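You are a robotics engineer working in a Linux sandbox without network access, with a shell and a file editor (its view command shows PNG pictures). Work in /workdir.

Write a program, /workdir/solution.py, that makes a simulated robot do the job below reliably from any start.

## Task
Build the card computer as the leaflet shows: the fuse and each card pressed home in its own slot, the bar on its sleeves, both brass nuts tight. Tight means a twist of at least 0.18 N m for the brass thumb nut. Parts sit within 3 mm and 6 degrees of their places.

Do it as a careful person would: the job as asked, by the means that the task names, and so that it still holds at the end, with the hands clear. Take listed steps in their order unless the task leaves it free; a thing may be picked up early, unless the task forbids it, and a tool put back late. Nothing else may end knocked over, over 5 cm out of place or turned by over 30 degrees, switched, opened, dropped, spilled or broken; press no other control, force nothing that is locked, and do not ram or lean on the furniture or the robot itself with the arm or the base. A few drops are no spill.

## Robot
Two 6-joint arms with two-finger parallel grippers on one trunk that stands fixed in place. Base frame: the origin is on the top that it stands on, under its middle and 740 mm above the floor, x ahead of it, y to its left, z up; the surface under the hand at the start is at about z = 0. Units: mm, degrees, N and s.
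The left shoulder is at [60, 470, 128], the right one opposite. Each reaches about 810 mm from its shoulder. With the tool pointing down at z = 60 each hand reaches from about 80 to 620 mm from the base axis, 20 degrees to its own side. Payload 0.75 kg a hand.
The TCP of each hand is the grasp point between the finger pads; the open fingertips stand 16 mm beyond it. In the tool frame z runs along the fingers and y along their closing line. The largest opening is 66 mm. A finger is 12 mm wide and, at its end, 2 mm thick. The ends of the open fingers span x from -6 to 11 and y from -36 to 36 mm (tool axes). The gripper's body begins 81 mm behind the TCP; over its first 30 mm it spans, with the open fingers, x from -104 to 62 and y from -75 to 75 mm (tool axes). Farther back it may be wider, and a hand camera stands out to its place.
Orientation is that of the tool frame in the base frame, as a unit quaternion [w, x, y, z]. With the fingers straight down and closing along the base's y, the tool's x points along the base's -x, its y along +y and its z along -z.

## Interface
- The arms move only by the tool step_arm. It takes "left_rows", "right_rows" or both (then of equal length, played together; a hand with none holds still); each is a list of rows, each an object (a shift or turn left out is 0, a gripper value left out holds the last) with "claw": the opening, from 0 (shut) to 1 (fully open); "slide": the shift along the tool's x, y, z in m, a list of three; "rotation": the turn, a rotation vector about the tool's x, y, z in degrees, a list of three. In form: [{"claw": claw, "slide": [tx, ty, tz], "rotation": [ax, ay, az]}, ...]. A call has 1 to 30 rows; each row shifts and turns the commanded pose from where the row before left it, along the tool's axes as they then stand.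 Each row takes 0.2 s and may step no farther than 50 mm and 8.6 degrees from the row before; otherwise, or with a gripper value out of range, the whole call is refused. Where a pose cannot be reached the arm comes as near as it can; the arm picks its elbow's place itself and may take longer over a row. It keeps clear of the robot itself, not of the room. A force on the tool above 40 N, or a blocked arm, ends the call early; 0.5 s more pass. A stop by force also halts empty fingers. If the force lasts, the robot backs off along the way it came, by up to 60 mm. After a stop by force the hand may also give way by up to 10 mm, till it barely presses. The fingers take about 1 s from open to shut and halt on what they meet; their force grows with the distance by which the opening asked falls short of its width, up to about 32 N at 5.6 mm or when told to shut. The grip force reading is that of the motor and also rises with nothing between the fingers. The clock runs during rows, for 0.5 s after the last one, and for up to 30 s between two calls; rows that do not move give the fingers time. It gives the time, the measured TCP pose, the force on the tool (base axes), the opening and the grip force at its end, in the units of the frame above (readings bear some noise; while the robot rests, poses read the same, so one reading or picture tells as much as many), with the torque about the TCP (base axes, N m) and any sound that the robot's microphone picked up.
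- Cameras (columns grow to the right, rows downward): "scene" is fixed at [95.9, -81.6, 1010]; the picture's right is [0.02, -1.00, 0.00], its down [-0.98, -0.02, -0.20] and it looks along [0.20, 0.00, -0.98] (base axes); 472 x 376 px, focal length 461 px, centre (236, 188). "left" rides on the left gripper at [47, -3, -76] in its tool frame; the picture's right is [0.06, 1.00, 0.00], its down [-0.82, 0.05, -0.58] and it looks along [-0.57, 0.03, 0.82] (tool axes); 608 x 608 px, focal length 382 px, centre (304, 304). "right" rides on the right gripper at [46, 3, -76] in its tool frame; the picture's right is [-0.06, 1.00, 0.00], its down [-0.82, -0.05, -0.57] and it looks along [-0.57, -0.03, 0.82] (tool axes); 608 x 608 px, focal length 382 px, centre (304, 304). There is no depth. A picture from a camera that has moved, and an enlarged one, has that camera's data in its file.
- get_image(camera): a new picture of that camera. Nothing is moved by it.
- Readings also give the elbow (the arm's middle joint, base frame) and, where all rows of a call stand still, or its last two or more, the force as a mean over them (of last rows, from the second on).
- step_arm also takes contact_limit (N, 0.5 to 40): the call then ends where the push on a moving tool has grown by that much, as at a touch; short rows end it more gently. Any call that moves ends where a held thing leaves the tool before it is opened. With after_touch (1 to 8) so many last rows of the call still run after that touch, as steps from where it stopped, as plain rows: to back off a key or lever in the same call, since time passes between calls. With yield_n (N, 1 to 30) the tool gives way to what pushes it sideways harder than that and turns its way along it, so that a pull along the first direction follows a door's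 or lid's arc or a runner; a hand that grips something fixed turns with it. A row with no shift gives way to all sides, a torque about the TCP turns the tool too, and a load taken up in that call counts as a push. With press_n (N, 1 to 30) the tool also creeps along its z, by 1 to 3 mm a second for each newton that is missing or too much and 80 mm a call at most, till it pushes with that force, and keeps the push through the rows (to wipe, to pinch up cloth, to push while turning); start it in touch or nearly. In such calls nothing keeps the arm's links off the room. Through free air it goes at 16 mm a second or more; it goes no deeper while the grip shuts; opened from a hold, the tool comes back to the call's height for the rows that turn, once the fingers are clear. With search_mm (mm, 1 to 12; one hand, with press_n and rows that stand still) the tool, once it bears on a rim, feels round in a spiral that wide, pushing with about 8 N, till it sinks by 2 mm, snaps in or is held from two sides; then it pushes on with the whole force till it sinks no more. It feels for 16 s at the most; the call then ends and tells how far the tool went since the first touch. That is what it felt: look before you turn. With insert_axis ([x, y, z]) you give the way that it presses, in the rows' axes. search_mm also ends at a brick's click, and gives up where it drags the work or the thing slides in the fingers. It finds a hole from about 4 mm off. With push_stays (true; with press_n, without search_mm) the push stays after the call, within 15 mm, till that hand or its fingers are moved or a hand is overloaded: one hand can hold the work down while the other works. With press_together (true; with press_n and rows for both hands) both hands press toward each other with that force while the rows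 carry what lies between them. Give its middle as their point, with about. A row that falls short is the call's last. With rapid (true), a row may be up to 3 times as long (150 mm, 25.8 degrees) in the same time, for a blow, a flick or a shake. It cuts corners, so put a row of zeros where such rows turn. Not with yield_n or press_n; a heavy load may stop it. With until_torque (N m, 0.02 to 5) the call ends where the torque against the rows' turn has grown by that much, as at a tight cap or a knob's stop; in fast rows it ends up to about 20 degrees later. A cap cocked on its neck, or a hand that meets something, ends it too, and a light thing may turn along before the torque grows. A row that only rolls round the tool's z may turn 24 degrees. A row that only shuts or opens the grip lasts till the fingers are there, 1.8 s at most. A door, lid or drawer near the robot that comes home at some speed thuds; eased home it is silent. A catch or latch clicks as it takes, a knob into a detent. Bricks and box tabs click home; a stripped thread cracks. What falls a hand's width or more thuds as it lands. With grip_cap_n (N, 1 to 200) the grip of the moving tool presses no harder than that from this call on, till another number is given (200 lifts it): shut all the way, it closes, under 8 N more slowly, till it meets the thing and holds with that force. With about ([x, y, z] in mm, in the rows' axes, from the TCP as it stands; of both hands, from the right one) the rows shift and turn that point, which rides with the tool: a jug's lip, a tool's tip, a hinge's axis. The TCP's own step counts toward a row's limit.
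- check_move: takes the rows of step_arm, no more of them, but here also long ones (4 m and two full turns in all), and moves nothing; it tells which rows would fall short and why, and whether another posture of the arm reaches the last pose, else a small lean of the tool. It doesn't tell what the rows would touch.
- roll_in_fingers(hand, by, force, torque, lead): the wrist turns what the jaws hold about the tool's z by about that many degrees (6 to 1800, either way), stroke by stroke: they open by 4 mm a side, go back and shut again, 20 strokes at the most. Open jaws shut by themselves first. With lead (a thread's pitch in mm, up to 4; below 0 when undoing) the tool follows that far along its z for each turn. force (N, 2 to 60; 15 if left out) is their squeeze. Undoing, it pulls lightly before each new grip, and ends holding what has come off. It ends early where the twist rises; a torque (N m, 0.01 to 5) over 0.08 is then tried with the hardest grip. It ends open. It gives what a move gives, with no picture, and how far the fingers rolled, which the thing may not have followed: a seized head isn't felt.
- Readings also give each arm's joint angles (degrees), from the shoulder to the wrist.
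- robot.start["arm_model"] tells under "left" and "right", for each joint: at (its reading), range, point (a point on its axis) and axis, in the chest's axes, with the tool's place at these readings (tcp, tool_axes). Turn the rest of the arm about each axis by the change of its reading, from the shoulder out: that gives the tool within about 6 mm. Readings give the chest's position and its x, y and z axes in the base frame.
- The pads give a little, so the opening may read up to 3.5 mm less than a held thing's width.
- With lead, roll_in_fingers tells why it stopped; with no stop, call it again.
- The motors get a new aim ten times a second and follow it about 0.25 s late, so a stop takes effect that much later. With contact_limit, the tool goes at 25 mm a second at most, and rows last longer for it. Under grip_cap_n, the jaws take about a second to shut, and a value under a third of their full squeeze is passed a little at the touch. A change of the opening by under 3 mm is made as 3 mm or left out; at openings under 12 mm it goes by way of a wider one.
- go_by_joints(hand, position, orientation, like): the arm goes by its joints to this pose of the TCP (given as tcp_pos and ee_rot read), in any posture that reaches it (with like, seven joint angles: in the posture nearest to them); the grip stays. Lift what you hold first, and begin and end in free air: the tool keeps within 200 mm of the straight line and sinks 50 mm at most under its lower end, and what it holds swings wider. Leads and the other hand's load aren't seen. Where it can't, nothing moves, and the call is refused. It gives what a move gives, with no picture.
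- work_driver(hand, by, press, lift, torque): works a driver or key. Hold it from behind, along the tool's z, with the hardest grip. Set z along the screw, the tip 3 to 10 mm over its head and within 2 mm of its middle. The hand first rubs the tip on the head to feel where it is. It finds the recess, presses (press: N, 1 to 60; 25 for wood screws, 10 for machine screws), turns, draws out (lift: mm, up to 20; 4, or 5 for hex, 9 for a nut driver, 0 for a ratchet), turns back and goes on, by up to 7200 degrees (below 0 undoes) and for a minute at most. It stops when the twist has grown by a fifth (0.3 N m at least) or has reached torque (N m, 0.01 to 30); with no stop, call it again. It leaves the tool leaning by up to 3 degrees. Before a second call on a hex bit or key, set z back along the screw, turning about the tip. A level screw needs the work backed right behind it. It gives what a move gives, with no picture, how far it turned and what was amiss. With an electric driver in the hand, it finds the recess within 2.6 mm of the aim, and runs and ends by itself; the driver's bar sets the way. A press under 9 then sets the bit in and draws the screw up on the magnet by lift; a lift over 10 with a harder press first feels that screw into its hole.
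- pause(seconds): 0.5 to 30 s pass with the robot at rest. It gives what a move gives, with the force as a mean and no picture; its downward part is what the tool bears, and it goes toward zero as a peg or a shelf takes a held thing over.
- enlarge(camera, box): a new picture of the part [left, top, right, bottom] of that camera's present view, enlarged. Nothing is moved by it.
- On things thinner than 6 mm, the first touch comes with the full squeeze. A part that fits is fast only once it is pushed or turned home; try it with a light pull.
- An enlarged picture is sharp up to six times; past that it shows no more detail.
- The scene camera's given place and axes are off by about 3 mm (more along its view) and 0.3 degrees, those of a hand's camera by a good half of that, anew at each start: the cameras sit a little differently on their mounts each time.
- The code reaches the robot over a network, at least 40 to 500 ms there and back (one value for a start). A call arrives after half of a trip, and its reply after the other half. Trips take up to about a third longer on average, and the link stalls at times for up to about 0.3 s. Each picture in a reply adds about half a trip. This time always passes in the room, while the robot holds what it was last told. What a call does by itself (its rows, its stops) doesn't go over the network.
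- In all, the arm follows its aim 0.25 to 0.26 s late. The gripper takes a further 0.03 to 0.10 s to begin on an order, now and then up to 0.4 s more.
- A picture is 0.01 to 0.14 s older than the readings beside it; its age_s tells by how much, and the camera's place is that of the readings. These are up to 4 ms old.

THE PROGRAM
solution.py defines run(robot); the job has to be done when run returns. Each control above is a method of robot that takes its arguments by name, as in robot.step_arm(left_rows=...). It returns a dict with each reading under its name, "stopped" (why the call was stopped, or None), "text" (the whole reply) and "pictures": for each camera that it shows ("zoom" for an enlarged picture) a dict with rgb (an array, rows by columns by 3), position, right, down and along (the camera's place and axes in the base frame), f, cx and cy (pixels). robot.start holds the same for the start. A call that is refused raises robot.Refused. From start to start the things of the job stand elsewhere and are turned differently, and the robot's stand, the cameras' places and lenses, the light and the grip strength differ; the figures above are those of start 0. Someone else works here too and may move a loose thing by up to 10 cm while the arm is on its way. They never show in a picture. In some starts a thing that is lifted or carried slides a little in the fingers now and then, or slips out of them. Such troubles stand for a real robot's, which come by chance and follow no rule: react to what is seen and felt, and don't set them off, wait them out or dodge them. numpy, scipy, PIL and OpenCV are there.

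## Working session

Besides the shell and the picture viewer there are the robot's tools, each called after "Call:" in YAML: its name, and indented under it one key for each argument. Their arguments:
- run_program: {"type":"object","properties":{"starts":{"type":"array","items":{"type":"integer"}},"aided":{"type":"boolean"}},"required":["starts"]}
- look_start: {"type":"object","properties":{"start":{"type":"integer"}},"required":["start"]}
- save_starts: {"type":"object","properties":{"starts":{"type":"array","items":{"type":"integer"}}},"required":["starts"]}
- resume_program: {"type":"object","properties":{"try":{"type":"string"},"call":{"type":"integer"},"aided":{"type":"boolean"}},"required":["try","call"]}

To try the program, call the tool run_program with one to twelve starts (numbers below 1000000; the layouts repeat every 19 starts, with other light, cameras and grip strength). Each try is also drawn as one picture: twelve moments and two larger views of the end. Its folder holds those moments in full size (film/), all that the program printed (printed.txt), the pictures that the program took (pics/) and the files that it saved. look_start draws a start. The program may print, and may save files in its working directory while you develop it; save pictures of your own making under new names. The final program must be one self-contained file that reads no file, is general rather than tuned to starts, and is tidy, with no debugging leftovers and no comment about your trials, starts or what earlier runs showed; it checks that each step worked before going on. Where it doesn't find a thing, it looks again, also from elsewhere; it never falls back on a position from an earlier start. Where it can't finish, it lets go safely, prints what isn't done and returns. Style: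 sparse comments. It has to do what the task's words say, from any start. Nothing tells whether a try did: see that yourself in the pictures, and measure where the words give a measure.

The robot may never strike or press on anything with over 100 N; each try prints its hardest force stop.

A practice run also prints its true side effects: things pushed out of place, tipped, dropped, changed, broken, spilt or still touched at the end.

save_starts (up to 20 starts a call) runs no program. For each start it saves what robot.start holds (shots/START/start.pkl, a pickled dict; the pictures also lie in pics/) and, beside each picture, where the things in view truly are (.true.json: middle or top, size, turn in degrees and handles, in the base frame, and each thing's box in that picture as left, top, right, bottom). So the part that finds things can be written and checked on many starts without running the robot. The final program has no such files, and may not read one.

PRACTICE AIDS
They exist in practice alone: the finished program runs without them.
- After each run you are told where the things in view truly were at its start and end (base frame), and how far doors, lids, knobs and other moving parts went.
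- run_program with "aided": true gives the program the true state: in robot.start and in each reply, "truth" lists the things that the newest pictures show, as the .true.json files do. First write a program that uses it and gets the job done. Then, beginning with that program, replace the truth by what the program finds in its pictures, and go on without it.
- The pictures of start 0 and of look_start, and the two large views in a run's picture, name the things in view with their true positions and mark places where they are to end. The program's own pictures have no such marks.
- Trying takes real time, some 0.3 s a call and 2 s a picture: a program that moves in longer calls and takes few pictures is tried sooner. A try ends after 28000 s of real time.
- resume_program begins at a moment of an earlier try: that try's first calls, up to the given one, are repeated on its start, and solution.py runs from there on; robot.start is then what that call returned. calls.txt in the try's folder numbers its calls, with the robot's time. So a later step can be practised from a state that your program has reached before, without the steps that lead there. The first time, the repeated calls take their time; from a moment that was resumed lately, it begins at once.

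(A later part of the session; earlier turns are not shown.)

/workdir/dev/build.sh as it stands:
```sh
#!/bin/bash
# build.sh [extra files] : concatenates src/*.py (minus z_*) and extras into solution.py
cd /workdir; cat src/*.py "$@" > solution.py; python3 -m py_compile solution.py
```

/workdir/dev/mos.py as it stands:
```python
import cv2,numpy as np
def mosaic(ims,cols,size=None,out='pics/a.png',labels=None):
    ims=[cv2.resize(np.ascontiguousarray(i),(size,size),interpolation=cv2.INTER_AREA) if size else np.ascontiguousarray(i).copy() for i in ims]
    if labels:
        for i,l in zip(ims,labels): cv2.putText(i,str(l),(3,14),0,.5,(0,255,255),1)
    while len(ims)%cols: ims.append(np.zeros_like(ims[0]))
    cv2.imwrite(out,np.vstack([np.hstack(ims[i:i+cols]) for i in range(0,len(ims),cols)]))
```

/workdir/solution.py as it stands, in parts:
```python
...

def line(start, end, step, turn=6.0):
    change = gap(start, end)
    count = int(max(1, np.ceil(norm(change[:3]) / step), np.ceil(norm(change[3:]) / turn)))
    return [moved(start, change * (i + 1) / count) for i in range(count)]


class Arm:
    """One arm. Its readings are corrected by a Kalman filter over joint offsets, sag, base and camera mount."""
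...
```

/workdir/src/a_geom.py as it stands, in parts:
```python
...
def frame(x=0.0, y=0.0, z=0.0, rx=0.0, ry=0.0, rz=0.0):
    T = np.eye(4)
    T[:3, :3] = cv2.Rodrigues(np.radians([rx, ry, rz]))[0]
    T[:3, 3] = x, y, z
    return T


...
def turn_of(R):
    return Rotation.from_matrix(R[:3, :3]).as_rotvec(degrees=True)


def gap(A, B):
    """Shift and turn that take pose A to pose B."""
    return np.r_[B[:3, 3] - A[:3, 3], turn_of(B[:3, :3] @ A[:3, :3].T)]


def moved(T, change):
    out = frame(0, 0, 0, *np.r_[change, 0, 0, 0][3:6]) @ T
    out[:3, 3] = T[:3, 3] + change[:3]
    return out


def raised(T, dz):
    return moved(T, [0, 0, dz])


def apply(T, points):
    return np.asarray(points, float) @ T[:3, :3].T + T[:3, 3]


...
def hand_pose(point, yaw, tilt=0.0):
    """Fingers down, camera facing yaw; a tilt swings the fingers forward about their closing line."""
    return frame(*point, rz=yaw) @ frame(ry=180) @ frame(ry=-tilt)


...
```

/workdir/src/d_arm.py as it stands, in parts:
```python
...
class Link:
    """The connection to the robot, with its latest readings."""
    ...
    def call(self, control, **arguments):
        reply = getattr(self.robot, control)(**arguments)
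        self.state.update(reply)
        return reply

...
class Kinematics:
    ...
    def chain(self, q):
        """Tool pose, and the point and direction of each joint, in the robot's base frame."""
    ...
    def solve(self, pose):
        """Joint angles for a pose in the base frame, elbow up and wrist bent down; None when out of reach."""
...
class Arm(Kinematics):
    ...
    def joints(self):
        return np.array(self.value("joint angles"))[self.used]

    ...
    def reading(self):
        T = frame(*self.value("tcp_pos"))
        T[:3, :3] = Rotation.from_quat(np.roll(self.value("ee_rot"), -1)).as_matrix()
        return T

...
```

View /workdir/pics/a.png

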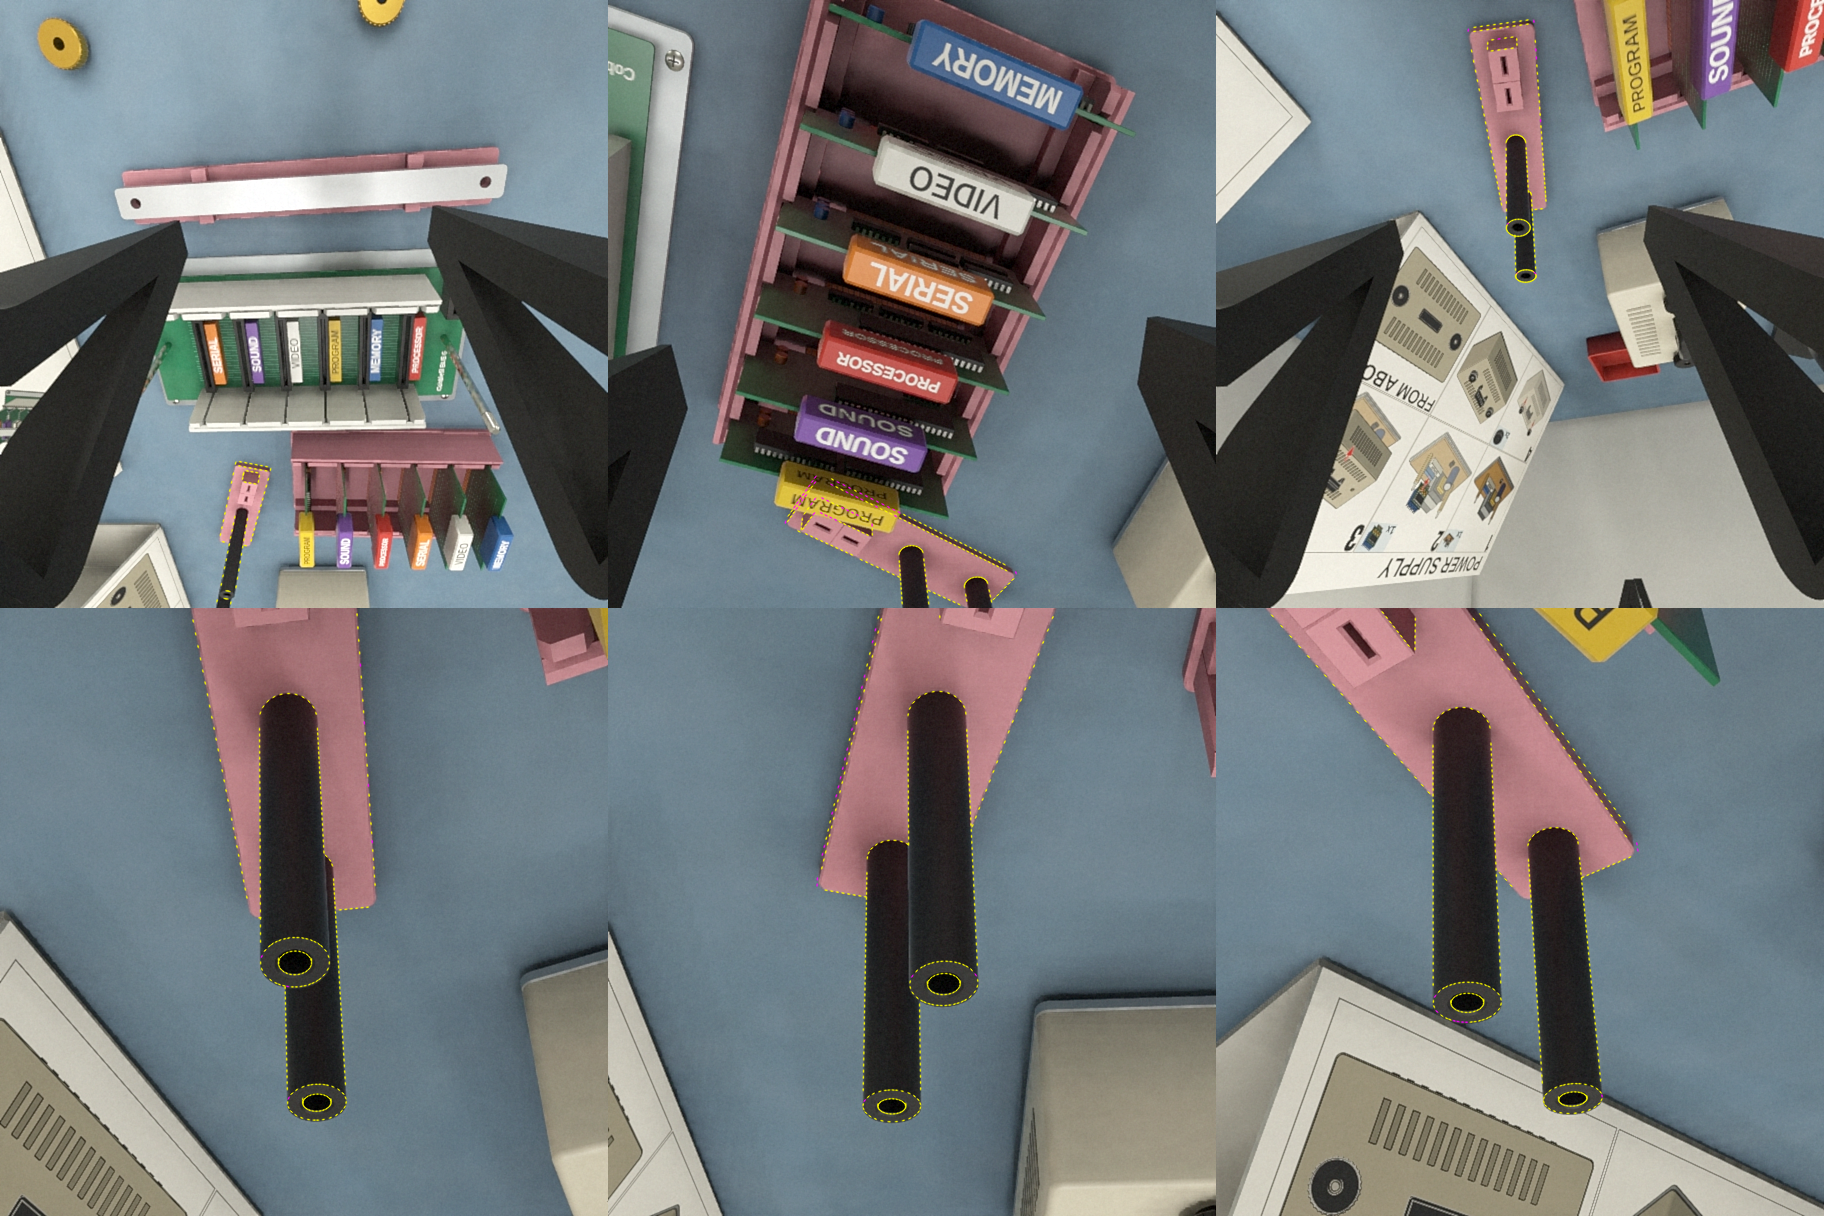

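```bash
cd /workdir && cat >> src/d_arm.py <<'E'

    def play(self, poses, rest=1, **options):
        """Commands a list of poses (as read). Returns why it stopped early, if it did."""
        steps = [inv(a) @ b for a, b in zip([self.aim] + poses, poses)]
        rows = [{"slide": (s[:3, 3] / 1000).tolist(), "rotation": turn_of(s).tolist()} for s in steps] + [{}] * rest
        for first in range(0, len(rows), 30):
            stopped = self.link.call("step_arm", **{f"{self.side}_rows": rows[first:first + 30]}, **options)["stopped"]
            if stopped:
                self.aim = self.reading()
                return stopped
        self.aim = poses[-1] if poses else self.aim
        return None
E
cat >> src/a_geom.py <<'E'
E
python3 - <<'E'
s=open('/workdir/src/a_geom.py').read()
s=s.replace('''def apply(T, points):''','''def line(start, end, step, turn=6.0):
    change = gap(start, end)
    count = int(max(1, np.ceil(norm(change[:3]) / step), np.ceil(norm(change[3:]) / turn)))
    return [moved(start, change * (i + 1) / count) for i in range(count)]


def apply(T, points):''')
open('/workdir/src/a_geom.py','w').write(s)
E
cat > dev/e6.py <<'E'
import pickle
np.set_printoptions(precision=1,suppress=True,linewidth=170)
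def run(robot):
    link=Link(robot); a=Arm(link,'right'); l=Arm(link,'left'); out=[]
    l.play(line(l.aim,hand_pose([280,440,300],0,0),35))
    for k,(T,L) in enumerate(((hand_pose([228,-100,150],60,0),15),(hand_pose([452,-100,150],45,0),15),(hand_pose([340,-100,150],90,20),70),(hand_pose([420,-100,195],45,20),80),(hand_pose([260,40,170],90,25),70),(hand_pose([200,-200,150],180,-45),25))):
        tip=inv(T)@frame(*(T[:3,3]-[0,0,L]))
        q0=a.joints(); q1=a.solve(raised(T,30)); n=int(abs(q1-q0).max()/5)+1
        a.play([moved(a.chain(q0+(q1-q0)*(i+1)/n)[0],[0,0,30*np.sin(np.pi*(i+1)/n)]) for i in range(n)])
        for mode in ([0],[6,6,3,0],[15,15,10,5,2,0],[20,20,10,0]):
            a.play(line(a.aim,moved(T,[20,-20,30]),20)+line(moved(T,[20,-20,30]),T,15)); bias=np.zeros(6); E=[]
            for i in range(7):
                e=gap(a.reading()@tip,T@tip); E.append(e)
                if i==6: break
                if i==0: bias+=.7*gap(a.reading(),T)
                else: bias[:3]+=np.array([.7,.7,.5])*e[:3]
                a.play([raised(moved(T,bias),h) for h in mode])
            for j in range(2):
                s=a.play(line(a.aim,raised(a.aim,-6),2),contact_limit=4); E.append(gap(a.reading()@tip,T@tip))
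                if s: print('stop',k,s[:60])
            out.append((k,mode,np.array(E)))
    pickle.dump(out,open('out.pkl','wb')); print(link.state['time'])
E
dev/build.sh dev/e6.py
```

```text
(no output)
```

Call:
run_program:
  starts: [2,6]

```text
start 2: the program crashed; ended at 324 s after 187 calls; force stops 0; side effects: none; picture: runs/010_start2/film.png
truly, at the start (base frame, mm): holding bar middle [286.0, -262.0, 18.0], turned -98.0 degrees; spacer sleeve middle [436.0, 133.0, 46.0], turned 79.0 degrees; spacer sleeve middle [427.0, 88.0, 46.0], turned 79.0 degrees; processor card middle [289.0, 90.0, 44.0], turned -102.0 degrees; memory card middle [195.0, 110.0, 44.0], turned -102.0 degrees; program card middle [352.0, 78.0, 44.0], turned -102.0 degrees; video card middle [226.0, 103.0, 44.0], turned -102.0 degrees; sound card middle [320.0, 84.0, 44.0], turned -102.0 degrees; serial card middle [258.0, 97.0, 44.0], turned -102.0 degrees; green blade fuse middle [217.0, -183.0, 4.0], turned 0.0 degrees; brass thumb nut middle [134.0, -161.0, 7.0], turned 100.0 degrees; brass thumb nut middle [161.0, -51.0, 7.0], turned -51.0 degrees; black thumb nut middle [335.0, 371.0, 79.0], turned -90.0 degrees; burnt regulator module middle [290.0, 462.0, 29.0], turned -90.0 degrees; red scrap tray middle [405.0, 483.0, 14.0], turned -90.0 degrees; pink bar rest middle [286.0, -262.0, 7.0], turned -98.0 degrees
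truly, at the end (base frame, mm): holding bar middle [286.0, -262.0, 18.0], turned -98.0 degrees; spacer sleeve middle [436.0, 133.0, 46.0], turned 79.0 degrees; spacer sleeve middle [427.0, 88.0, 46.0], turned 79.0 degrees; processor card middle [289.0, 90.0, 44.0], turned -102.0 degrees; memory card middle [195.0, 110.0, 44.0], turned -102.0 degrees; program card middle [352.0, 78.0, 44.0], turned -102.0 degrees; video card middle [226.0, 103.0, 44.0], turned -102.0 degrees; sound card middle [320.0, 84.0, 44.0], turned -102.0 degrees; serial card middle [258.0, 97.0, 44.0], turned -102.0 degrees; green blade fuse middle [217.0, -183.0, 4.0], turned 0.0 degrees; brass thumb nut middle [134.0, -161.0, 7.0], turned 100.0 degrees; brass thumb nut middle [161.0, -51.0, 7.0], turned -51.0 degrees; pink card holder middle [274.0, 93.0, 18.0], turned -102.0 degrees; pink peg holder middle [426.0, 84.0, 13.0], turned -101.0 degrees; black thumb nut middle [335.0, 371.0, 79.0], turned -90.0 degrees; black thumb nut middle [335.0, 255.0, 79.0], turned -90.0 degrees
stop 1 stopped in row 3 (right hand): the force on the tool changed
Traceback (most recent call last):
  File "solution.py", line 526, in run
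    a.play([moved(a.chain(q0+(q1-q0)*(i+1)/n)[0],[0,0,30*np.sin(np.pi*(i+1)/n)]) for i in range(n)])
    ~~~~~~^^^^^^^^^^^^^^^^^^^^^^^^^^^^^^^^^^^^^^^^^^^^^^^^^^^^^^^^^^^^^^^^^^^^^^^^^^^^^^^^^^^^^^^^^^
  File "solution.py", line 512, in play
    stopped = self.link.call("step_arm", **{f"{self.side}_rows": rows[first:first + 30]}, **options)["stopped"]
              ~~~~~~~~~~~~~~^^^^^^^^^^^^^^^^^^^^^^^^^^^^^^^^^^^^^^^^^^^^^^^^^^^^^^^^^^^^^^^^^^^^^^^^
  File "solution.py", line 354, in call
    reply = getattr(self.robot, control)(**arguments)
Refused: row 1 steps farther than a row can; nothing moved

start 6: the program crashed; ended at 317 s after 187 calls; force stops 0; side effects: none; picture: runs/010_start6/film.png
truly, at the start (base frame, mm): holding bar middle [348.0, -238.0, 18.0], turned -82.0 degrees; spacer sleeve middle [427.0, 133.0, 46.0], turned 108.0 degrees; spacer sleeve middle [441.0, 89.0, 46.0], turned 108.0 degrees; processor card middle [274.0, 55.0, 44.0], turned -88.0 degrees; memory card middle [178.0, 52.0, 44.0], turned -88.0 degrees; program card middle [338.0, 57.0, 44.0], turned -88.0 degrees; video card middle [210.0, 53.0, 44.0], turned -88.0 degrees; sound card middle [306.0, 56.0, 44.0], turned -88.0 degrees; serial card middle [242.0, 54.0, 44.0], turned -88.0 degrees; green blade fuse middle [108.0, 91.0, 4.0], turned 2.0 degrees; brass thumb nut middle [140.0, -132.0, 7.0], turned -163.0 degrees; brass thumb nut middle [224.0, -307.0, 7.0], turned 0.0 degrees; black thumb nut middle [335.0, 255.0, 79.0], turned -90.0 degrees; pink bar rest middle [348.0, -238.0, 7.0], turned -82.0 degrees; pink card holder middle [259.0, 54.0, 18.0], turned -88.0 degrees; pink peg holder middle [443.0, 85.0, 13.0], turned -72.0 degrees
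truly, at the end (base frame, mm): holding bar middle [348.0, -238.0, 18.0], turned -82.0 degrees; spacer sleeve middle [427.0, 133.0, 46.0], turned 108.0 degrees; spacer sleeve middle [441.0, 89.0, 46.0], turned 108.0 degrees; processor card middle [274.0, 55.0, 44.0], turned -88.0 degrees; memory card middle [178.0, 52.0, 44.0], turned -88.0 degrees; program card middle [338.0, 57.0, 44.0], turned -88.0 degrees; video card middle [210.0, 53.0, 44.0], turned -88.0 degrees; sound card middle [306.0, 56.0, 44.0], turned -88.0 degrees; serial card middle [242.0, 54.0, 44.0], turned -88.0 degrees; green blade fuse middle [108.0, 91.0, 4.0], turned 2.0 degrees; brass thumb nut middle [140.0, -132.0, 7.0], turned -163.0 degrees; brass thumb nut middle [224.0, -307.0, 7.0], turned 0.0 degrees; pink card holder middle [259.0, 54.0, 18.0], turned -88.0 degrees; black thumb nut middle [335.0, 371.0, 79.0], turned -90.0 degrees; black thumb nut middle [335.0, 255.0, 79.0], turned -90.0 degrees; pink peg holder middle [443.0, 85.0, 13.0], turned -72.0 degrees
Traceback (most recent call last):
  File "solution.py", line 526, in run
    a.play([moved(a.chain(q0+(q1-q0)*(i+1)/n)[0],[0,0,30*np.sin(np.pi*(i+1)/n)]) for i in range(n)])
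    ~~~~~~^^^^^^^^^^^^^^^^^^^^^^^^^^^^^^^^^^^^^^^^^^^^^^^^^^^^^^^^^^^^^^^^^^^^^^^^^^^^^^^^^^^^^^^^^^
  File "solution.py", line 512, in play
    stopped = self.link.call("step_arm", **{f"{self.side}_rows": rows[first:first + 30]}, **options)["stopped"]
              ~~~~~~~~~~~~~~^^^^^^^^^^^^^^^^^^^^^^^^^^^^^^^^^^^^^^^^^^^^^^^^^^^^^^^^^^^^^^^^^^^^^^^^
  File "solution.py", line 354, in call
    reply = getattr(self.robot, control)(**arguments)
Refused: row 1 steps farther than a row can; nothing moved
```

```bash
cd /workdir && python3 - <<'E'
s=open('src/d_arm.py').read()
s=s.replace('''        steps = [inv(a) @ b for a, b in zip([self.aim] + poses, poses)]
''','''        poses = [T for a, b in zip([self.aim] + poses, poses) for T in line(a, b, 40, 8)]
        steps = [inv(a) @ b for a, b in zip([self.aim] + poses, poses)]
''')
open('src/d_arm.py','w').write(s)
E
dev/build.sh dev/e6.py
cat > dev/r6.py <<'E'
import pickle,glob,sys,numpy as np
np.set_printoptions(precision=1,suppress=True,linewidth=200)
for f in sorted(glob.glob(f'/workdir/runs/{sys.argv[1]}_*/out.pkl')):
    for k,mode,E in pickle.load(open(f,'rb')):
        print(k,str(mode[0]).rjust(2),'xy',np.hypot(E[:,0],E[:,1]),'z',E[:,2],'rot',np.linalg.norm(E[-3,3:]).round(1))
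E
```

```text
(no output)
```

Call:
run_program:
  starts: [2]

```text
start 2: the program ran to its end; ended at 392 s after 223 calls; force stops 0; side effects: none; picture: runs/011_start2/film.png
truly, at the start (base frame, mm): holding bar middle [286.0, -262.0, 18.0], turned -98.0 degrees; spacer sleeve middle [436.0, 133.0, 46.0], turned 79.0 degrees; spacer sleeve middle [427.0, 88.0, 46.0], turned 79.0 degrees; processor card middle [289.0, 90.0, 44.0], turned -102.0 degrees; memory card middle [195.0, 110.0, 44.0], turned -102.0 degrees; program card middle [352.0, 78.0, 44.0], turned -102.0 degrees; video card middle [226.0, 103.0, 44.0], turned -102.0 degrees; sound card middle [320.0, 84.0, 44.0], turned -102.0 degrees; serial card middle [258.0, 97.0, 44.0], turned -102.0 degrees; green blade fuse middle [217.0, -183.0, 4.0], turned 0.0 degrees; brass thumb nut middle [134.0, -161.0, 7.0], turned 100.0 degrees; brass thumb nut middle [161.0, -51.0, 7.0], turned -51.0 degrees; black thumb nut middle [335.0, 371.0, 79.0], turned -90.0 degrees; burnt regulator module middle [290.0, 462.0, 29.0], turned -90.0 degrees; red scrap tray middle [405.0, 483.0, 14.0], turned -90.0 degrees; pink bar rest middle [286.0, -262.0, 7.0], turned -98.0 degrees
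truly, at the end (base frame, mm): holding bar middle [286.0, -262.0, 18.0], turned -98.0 degrees; spacer sleeve middle [436.0, 133.0, 46.0], turned 79.0 degrees; spacer sleeve middle [427.0, 88.0, 46.0], turned 79.0 degrees; processor card middle [289.0, 90.0, 44.0], turned -102.0 degrees; memory card middle [195.0, 110.0, 44.0], turned -102.0 degrees; program card middle [352.0, 78.0, 44.0], turned -102.0 degrees; video card middle [226.0, 103.0, 44.0], turned -102.0 degrees; sound card middle [320.0, 84.0, 44.0], turned -102.0 degrees; serial card middle [258.0, 97.0, 44.0], turned -102.0 degrees; green blade fuse middle [217.0, -183.0, 4.0], turned 0.0 degrees; brass thumb nut middle [134.0, -161.0, 7.0], turned 100.0 degrees; brass thumb nut middle [161.0, -51.0, 7.0], turned -51.0 degrees; pink bar rest middle [286.0, -262.0, 7.0], turned -98.0 degrees; black thumb nut middle [335.0, 371.0, 79.0], turned -90.0 degrees; burnt regulator module middle [290.0, 462.0, 29.0], turned -90.0 degrees; power supply cover middle [335.0, 313.0, 53.0], turned -90.0 degrees
stop 1 stopped in row 2 (right hand): the force on the tool changed
stop 1 stopped in row 4 (right hand): the force on the tool changed
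stop 1 stopped in row 3 (right hand): the force on the tool changed
stop 1 stopped in row 4 (right hand): the force on the tool changed
stop 1 stopped in row 4 (right hand): the force on the tool changed
stop 2 stopped in row 4 (right hand): the force on the tool changed
392.0
```

```bash
cd /workdir && python3 dev/r6.py 011
```

```text
0  0 xy [1.6 0.9 0.8 0.8 1.  1.3 1.3 1.4 1. ] z [-5.3 -2.1 -0.4 -0.1  0.9  1.2  1.4  5.3 11.7] rot 0.4
0  6 xy [2.6 0.3 1.2 1.1 1.2 0.6 0.9 0.8 0.9] z [-5.2 -1.2 -0.2 -0.3  1.2 -0.3 -0.1  4.9 11.4] rot 0.4
0 15 xy [2.1 0.5 1.  1.1 1.  0.2 0.5 0.4 0.6] z [-4.7 -2.1 -0.6  0.2 -0.1  0.1  1.   5.6 11.8] rot 0.3
0 20 xy [0.3 1.2 1.1 1.  0.5 0.9 1.2 1.2 1.1] z [-5.  -2.6  1.1 -0.7  0.9  0.5  0.3  4.8 10.4] rot 0.3
1  0 xy [1.6 1.6 1.3 0.2 0.5 0.3 0.4 0.9 0.9] z [16.8  5.2  4.5 -4.3 -3.8  2.7  2.4  5.6 19. ] rot 0.7
1  6 xy [1.4 1.  1.5 0.9 0.5 0.7 0.6 0.1 0.4] z [ 8.3 -2.9 -5.4  1.1  2.3  0.7 -0.7  5.6  6.5] rot 0.7
1 15 xy [2.3 0.8 0.8 0.8 0.7 0.4 0.4 0.4 0.4] z [ 7.4  3.9  2.5  2.2 -2.8  0.6  1.5  6.   5.4] rot 0.5
1 20 xy [1.9 1.  0.9 0.8 1.  0.8 0.7 0.4 0.2] z [12.9  4.5 -4.5  0.7 -3.2 -0.1 -2.9  6.8 16. ] rot 0.5
2  0 xy [0.6 0.7 0.6 0.3 0.3 0.3 0.1 0.6 3.3] z [0.1 0.4 0.6 0.4 0.3 0.2 0.1 0.2 1.4] rot 0.2
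2  6 xy [3.4 0.4 0.4 0.3 1.  0.9 0.8 1.1 1.3] z [-3.9 -0.8 -0.6 -0.3  1.1 -0.  -0.   2.1  7.5] rot 0.1
2 15 xy [2.5 0.4 0.2 0.3 0.7 0.6 0.5 1.7 2.1] z [-2.7  2.3  0.9  1.  -0.4  0.2 -0.3  2.1  4.9] rot 0.0
2 20 xy [0.5 1.5 0.9 1.2 1.  1.  0.9 1.3 1.5] z [ 0.4  0.4 -0.6 -1.1  0.7 -0.4 -1.9  2.7  6.3] rot 0.4
3  0 xy [0.8 0.6 1.1 0.8 0.8 0.4 0.4 0.3 0.6] z [-6.1 -3.2 -2.   0.4  0.9  1.4  1.8  6.4 11.3] rot 0.4
3  6 xy [2.3 1.2 0.8 0.8 0.9 0.6 0.4 0.7 1.4] z [-3.1 -2.8  0.5  0.7  1.1 -0.1 -1.2  3.1  7.9] rot 0.3
3 15 xy [2.3 0.7 0.5 0.9 0.8 0.8 1.3 0.7 0.3] z [-4.2 -0.   0.6  1.1 -1.3  0.1  2.3  7.4 11.4] rot 0.2
3 20 xy [2.1 0.9 0.9 0.9 0.5 1.4 1.5 1.3 1.2] z [-1.9 -1.5 -1.1 -0.4  0.1  1.8 -1.3  5.6 10.6] rot 0.2
4  0 xy [3.8 1.5 0.8 1.1 1.3 1.7 1.1 1.7 2.4] z [-7.  -1.4  1.   1.5  1.7  2.2  1.   2.1  7.5] rot 0.2
4  6 xy [3.6 1.2 0.3 1.1 1.1 0.8 0.7 0.9 1.1] z [-5.6 -0.7  0.2  0.7  0.6 -1.6 -0.8  3.   8.2] rot 0.2
4 15 xy [1.3 1.1 0.4 0.7 0.6 0.7 0.5 0.7 0.1] z [-5.7 -4.1 -1.3  1.5 -0.4 -0.9  1.5  6.2 10.6] rot 0.3
4 20 xy [1.8 0.4 0.5 1.  0.6 0.5 1.  0.4 1.6] z [-8.3 -2.9 -1.1 -2.4  1.6 -0.  -0.2  5.4 10.9] rot 0.4
5  0 xy [1.1 0.2 0.3 0.3 0.4 0.4 0.6 1.1 1.4] z [-5.  -1.4 -1.3 -0.6 -0.4 -0.3  0.4  5.3 10.6] rot 0.3
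5  6 xy [5.2 2.  2.1 1.5 0.7 0.1 0.9 0.4 0.3] z [-3.7 -1.6 -1.1 -0.6  0.7  1.   1.   3.2  9.3] rot 0.2
5 15 xy [4.8 3.8 1.3 0.5 0.3 0.3 0.5 0.6 1.3] z [-2.3 -5.5 -1.9 -0.2 -0.4 -0.4 -0.   5.3 11.5] rot 1.0
5 20 xy [4.2 2.4 1.1 1.2 1.1 0.7 1.  0.4 0.9] z [-3.1 -3.8 -1.3 -1.2 -0.3 -1.4 -0.1  5.2 11.2] rot 0.9
```

```bash
cd /workdir && cat > dev/r6b.py <<'E'
import pickle,glob,sys,numpy as np
np.set_printoptions(precision=1,suppress=True,linewidth=200)
P=[(228,-100),(452,-100),(340,-100),(420,-100),(260,40),(200,-200)]
for k,mode,E in pickle.load(open('runs/011_start2/out.pkl','rb')):
    r=np.array(P[k])-[60,-470]; r=r/np.linalg.norm(r); t=np.array([-r[1],r[0]])
    print(k,str(mode[0]).rjust(2),'rad',E[:,:2]@r,'tan',E[:,:2]@t)
E
python3 dev/r6b.py; head -30 runs/011_start2/calls.txt | cut -c1-200
```

```text
0  0 rad [-1.5 -0.6 -0.3 -0.2  0.6  0.7  0.7  1.1 -0.4] tan [ 0.6 -0.7 -0.8 -0.7  0.8  1.1  1.1  0.8  0.9]
0  6 rad [-0.7  0.2  0.4  0.   0.8 -0.6 -0.9 -0.6 -0.8] tan [ 2.5  0.3 -1.1 -1.1 -0.9 -0.3  0.4  0.6  0.4]
0 15 rad [ 0.1 -0.4 -0.   0.4  0.2 -0.1  0.3 -0.4 -0.6] tan [ 2.1  0.2 -1.  -1.1 -1.  -0.2 -0.4 -0.2  0. ]
0 20 rad [ 0.   0.5 -0.2 -1.   0.4  0.7  0.  -0.5 -0.4] tan [ 0.3 -1.1 -1.1 -0.4  0.3  0.5  1.2  1.1  1. ]
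1  0 rad [-0.8 -0.3  1.2  0.  -0.4  0.1  0.2 -0.9 -0.4] tan [ 1.4  1.6  0.5 -0.2 -0.3 -0.3 -0.4 -0.1 -0.8]
1  6 rad [ 1.3  0.8 -1.4 -0.4 -0.   0.4  0.3  0.  -0.4] tan [-0.4 -0.5 -0.6 -0.7 -0.5 -0.6 -0.5  0.1 -0.2]
1 15 rad [-0.3 -0.6 -0.4  0.3 -0.1  0.3  0.1  0.4 -0.3] tan [ 2.3 -0.4 -0.7 -0.7 -0.7 -0.3 -0.4  0.1  0.1]
1 20 rad [-0.6  0.8 -0.8  0.6 -0.5 -0.5 -0.7 -0.3  0.2] tan [ 1.8  0.6 -0.4 -0.5 -0.8 -0.7 -0.  -0.1  0. ]
2  0 rad [-0.2  0.1  0.3  0.2  0.3  0.2  0.  -0.6 -3.3] tan [ 0.6  0.7  0.6  0.1 -0.1 -0.2 -0.1  0.2 -0.1]
2  6 rad [-2.7 -0.3 -0.4 -0.2  0.8  0.7  0.5 -1.1 -1.3] tan [ 2.1  0.3 -0.1 -0.2 -0.5 -0.6 -0.7 -0.1 -0.1]
2 15 rad [-1.7  0.4 -0.2  0.3 -0.7  0.2 -0.  -1.7 -2.1] tan [ 1.7 -0.   0.   0.  -0.2 -0.5 -0.5 -0.3 -0.3]
2 20 rad [-0.2 -0.  -0.6 -1.   0.5  0.  -0.8 -1.3 -1.5] tan [ 0.5  1.5  0.6 -0.6 -0.8 -1.  -0.5 -0.1 -0.1]
3  0 rad [ 0.1 -0.5 -1.  -0.3 -0.3 -0.1  0.1  0.1 -0.3] tan [ 0.8  0.1 -0.2 -0.7 -0.8 -0.4 -0.4 -0.3 -0.5]
3  6 rad [-0.2 -0.8 -0.3 -0.3  0.2  0.4 -0.1 -0.6 -1.3] tan [ 2.3 -0.9 -0.7 -0.7 -0.9 -0.4 -0.4 -0.4 -0.2]
3 15 rad [-0.9 -0.5 -0.1  0.7 -0.5 -0.4  1.2  0.7 -0.1] tan [ 2.1 -0.4 -0.5 -0.6 -0.6 -0.6  0.2  0.1  0.2]
3 20 rad [-0.1 -0.4 -0.4 -0.4  0.   0.5 -0.6  0.1 -0.1] tan [ 2.1 -0.8 -0.8 -0.8 -0.5  1.3  1.4  1.3  1.2]
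4  0 rad [-1.5 -0.9  0.6  0.7  0.9  1.4  0.6 -1.6 -2.4] tan [ 3.5  1.2  0.6 -0.8 -0.9 -0.8 -0.9 -0.6 -0.4]
4  6 rad [-1.7 -0.5  0.3  1.   0.9  0.1 -0.1 -0.7 -1. ] tan [ 3.1  1.1  0.1 -0.5 -0.8 -0.8 -0.6 -0.6 -0.4]
4 15 rad [ 0.2 -0.7 -0.3  0.7  0.6 -0.5  0.5  0.7  0.1] tan [ 1.3  0.9  0.3 -0.1 -0.   0.4  0.1  0.1  0.1]
4 20 rad [ 0.5  0.2  0.3 -0.9  0.  -0.2 -1.  -0.4 -1.6] tan [ 1.8  0.4 -0.3 -0.5 -0.6 -0.5 -0.2 -0.1  0.1]
5  0 rad [ 0.2  0.1  0.3  0.3  0.3  0.3  0.4 -0.4 -0.8] tan [ 1.  -0.1 -0.2 -0.2 -0.3 -0.3 -0.4 -1.  -1.1]
5  6 rad [ 4.6 -1.2 -2.  -1.3  0.7 -0.1  0.7 -0.4 -0. ] tan [ 2.3 -1.6 -0.8 -0.8  0.1 -0.1  0.5 -0.1  0.3]
5 15 rad [ 4.  -2.4 -0.6  0.5 -0.3 -0.2 -0.1 -0.5 -0.8] tan [ 2.7 -2.9 -1.1 -0.1 -0.2  0.2  0.5  0.4  1. ]
5 20 rad [ 4.  -1.1 -0.8 -1.1 -1.   0.6  0.9  0.3 -0.8] tan [ 1.3 -2.2 -0.8  0.3 -0.3  0.3  0.4  0.3 -0.3]
1 1.7 s step_arm
2 5.4 s step_arm
3 7.4 s step_arm
4 8.6 s step_arm
5 9.7 s step_arm
6 10.9 s step_arm
7 12.0 s step_arm
8 13.2 s step_arm
9 14.3 s step_arm
10 15.9 s step_arm
11 17.4 s step_arm
12 19.6 s step_arm
13 21.3 s step_arm
14 23.1 s step_arm
15 24.8 s step_arm
16 26.6 s step_arm
17 28.3 s step_arm
18 30.1 s step_arm
19 31.6 s step_arm
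20 33.1 s step_arm
21 35.3 s step_arm
22 37.4 s step_arm
23 39.5 s step_arm
24 41.7 s step_arm
25 43.8 s step_arm
26 46.0 s step_arm
27 48.1 s step_arm
28 49.7 s step_arm
29 51.2 s step_arm
30 53.4 s step_arm
```

```bash
cd /workdir/dev && cat > col.py <<'E'
from lib import *
LL=pickle.load(open('layouts.pkl','rb')); import json
S={}
for i in range(38):
    d=pickle.load(open(f'../shots/{i}/start.pkl','rb'))
    for c in ('scene','left','right'):
        p=d['pictures'][c]; rgb=p['rgb']; hsv=cv2.cvtColor(cv2.GaussianBlur(rgb,(0,0),.6),cv2.COLOR_RGB2HSV).astype(float)*[2,1/255,1]
        m=(hsv[...,0]>190)&(hsv[...,0]<235)&(hsv[...,1]>.15)&(hsv[...,1]<.6)&(hsv[...,2]>60)
        b=np.median(rgb[m],0); S.setdefault(('bench',c=='scene'),[]).append(np.r_[np.median(hsv[m],0),b/b[1]*100])
        for t in json.load(open(f'../shots/{i}/pics/000_{c}.true.json'))['things']:
            n=t['name']; H={'brass thumb nut':45,'green blade fuse':125,'processor card':0,'memory card':215,'program card':47,'sound card':268,'serial card':25,'pink bar rest':345,'pink card holder':345,'pink peg holder':345}.get(n)
            if H is None: continue
            l,tp,r,bo=t['box']; w=hsv[max(tp,0):bo,max(l,0):r].reshape(-1,3); 
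            k=(abs((w[:,0]-H+180)%360-180)<(10 if n.endswith('card') else 20))&(w[:,1]>(.25 if 'pink' in n else .5 if 'sound' not in n else .4))&(w[:,2]>70)
            if k.sum()>15: x=w[k]; x[:,0]=(x[:,0]-H+180)%360-180+H; S.setdefault((n,c=='scene'),[]).append(np.r_[np.median(x,0),np.median(x[:,2])/b[2]])
for k in sorted(S): a=np.array(S[k]); print(k,len(a),np.percentile(a,2,0),np.median(a,0),np.percentile(a,98,0))
mosaic([pickle.load(open(f'../shots/{i}/start.pkl','rb'))['pictures']['scene']['rgb'][:,:,::-1] for i in (3,5,7,10,11,14,16,18,21,25,27,31)],4,out='../pics/a.png')
E
python3 col.py
```

```text
Traceback (most recent call last):
  File "/workdir/dev/col.py", line 13, in <module>
    l,tp,r,bo=t['box']; w=hsv[max(tp,0):bo,max(l,0):r].reshape(-1,3);
              ~^^^^^^^
KeyError: 'box'
```

View /workdir/pics/a.png

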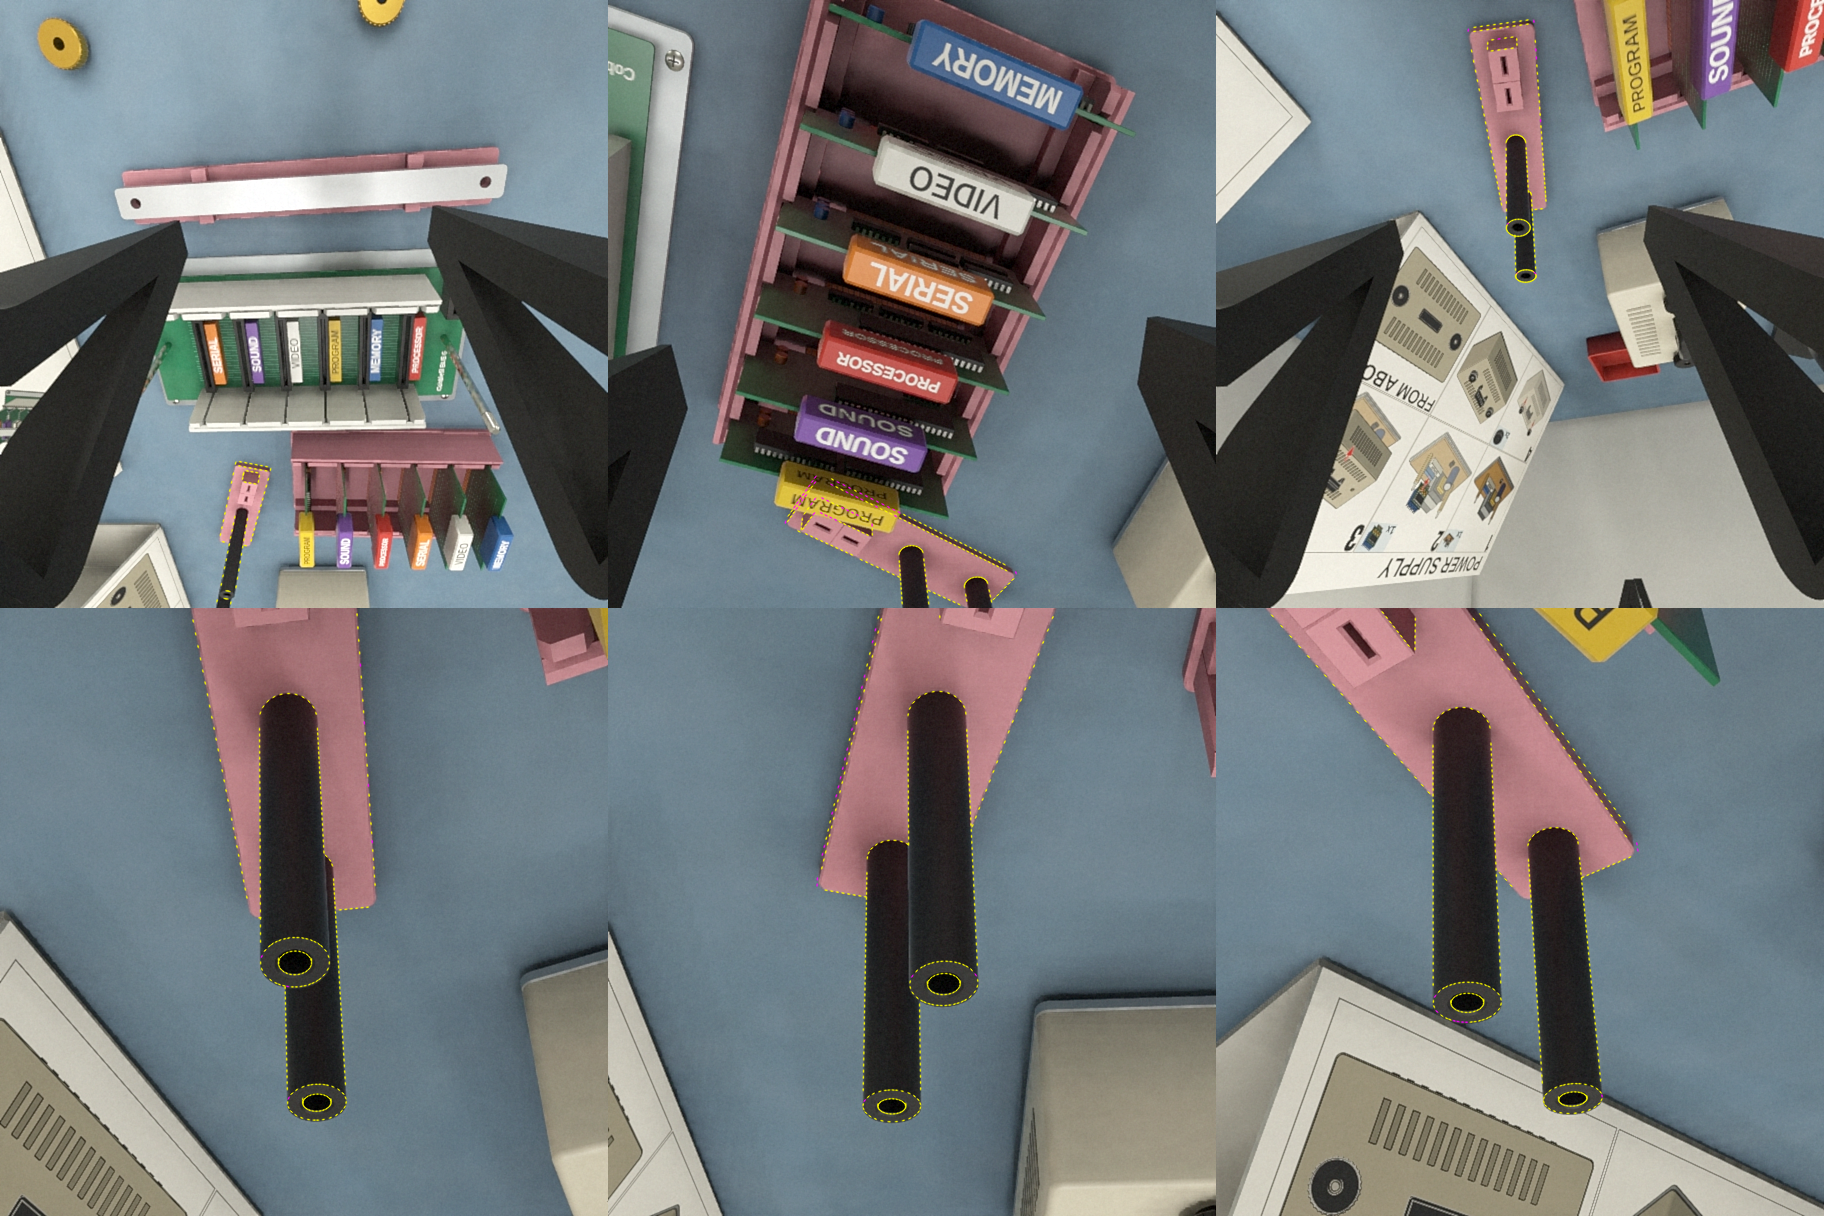

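```bash
cd /workdir/dev && sed -i "s/if H is None: continue/if H is None or 'box' not in t: continue/" col.py && python3 col.py
```

```text
('bench', False) 76 [198.     0.16  87.5   77.42 100.   105.55] [206.     0.24 120.5   85.02 100.   112.34] [212.     0.36 161.5   89.39 100.   120.87]
('bench', True) 38 [198.     0.16 106.22  77.49 100.   105.98] [206.     0.26 125.    83.74 100.   112.94] [212.     0.36 159.6   89.94 100.   122.35]
('brass thumb nut', False) 21 [ 38.     0.59 136.8    1.14] [ 42.     0.69 200.     1.54] [ 51.2    0.76 253.     1.99]
('brass thumb nut', True) 61 [ 36.     0.54 127.7    0.99] [ 42.     0.63 175.5    1.33] [ 48.     0.72 245.1    2.12]
('green blade fuse', False) 21 [120.8    0.51 103.8    0.96] [126.     0.58 151.     1.18] [133.6    0.61 212.4    1.34]
('green blade fuse', True) 14 [117.04   0.51  84.72   0.74] [126.     0.54 135.75   1.09] [135.22   0.57 161.81   1.19]
('memory card', False) 3 [216.     0.53 109.36   0.93] [216.     0.54 118.     1.07] [219.84   0.64 118.96   1.11]
('memory card', True) 20 [214.38   0.54  79.38   0.63] [218.     0.59  89.     0.7 ] [219.62   0.65 115.     0.79]
('pink bar rest', False) 32 [338.96   0.3   93.96   0.83] [354.     0.36 128.5    0.98] [362.76   0.42 163.76   1.19]
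('pink bar rest', True) 30 [338.32   0.31  82.37   0.64] [352.     0.35 100.5    0.8 ] [360.     0.42 129.97   1.04]
('pink card holder', False) 47 [339.68   0.29  82.92   0.62] [354.     0.35 101.     0.82] [362.     0.44 126.48   1.24]
('pink card holder', True) 27 [341.12   0.32  82.04   0.61] [354.     0.38 100.     0.79] [359.92   0.45 117.44   0.96]
('pink peg holder', False) 41 [342.    0.3 119.2   0.9] [354.     0.36 164.     1.37] [362.     0.42 214.2    1.65]
('pink peg holder', True) 22 [346.     0.3  111.26   1.  ] [355.     0.35 155.5    1.21] [360.     0.4  186.29   1.44]
('processor card', False) 25 [-1.04  0.55 97.12  0.77] [  2.     0.61 158.5    1.33] [  5.04   0.79 214.56   1.63]
('processor card', True) 35 [-0.64  0.58 87.5   0.64] [ 4.    0.65 97.    0.82] [  6.     0.73 135.64   1.12]
('program card', False) 32 [ 40.     0.55 106.12   0.81] [ 44.     0.67 181.5    1.55] [ 48.76   0.82 226.61   2.05]
('program card', True) 36 [ 39.4    0.61 117.3    0.91] [ 44.     0.69 161.75   1.31] [ 48.     0.75 183.75   1.6 ]
('serial card', False) 17 [ 20.     0.59 154.12   1.41] [ 22.     0.62 191.     1.72] [ 24.     0.77 236.64   1.87]
('serial card', True) 38 [19.48  0.57 95.61  0.7 ] [ 20.5    0.65 107.25   0.87] [ 24.     0.72 154.6    1.23]
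('sound card', False) 25 [263.44   0.42  88.48   0.79] [272.     0.46 111.     0.96] [276.     0.56 151.9    1.32]
('sound card', True) 4 [268.     0.46  89.01   0.64] [271.     0.47  98.5    0.69] [274.     0.52 105.64   0.84]
```

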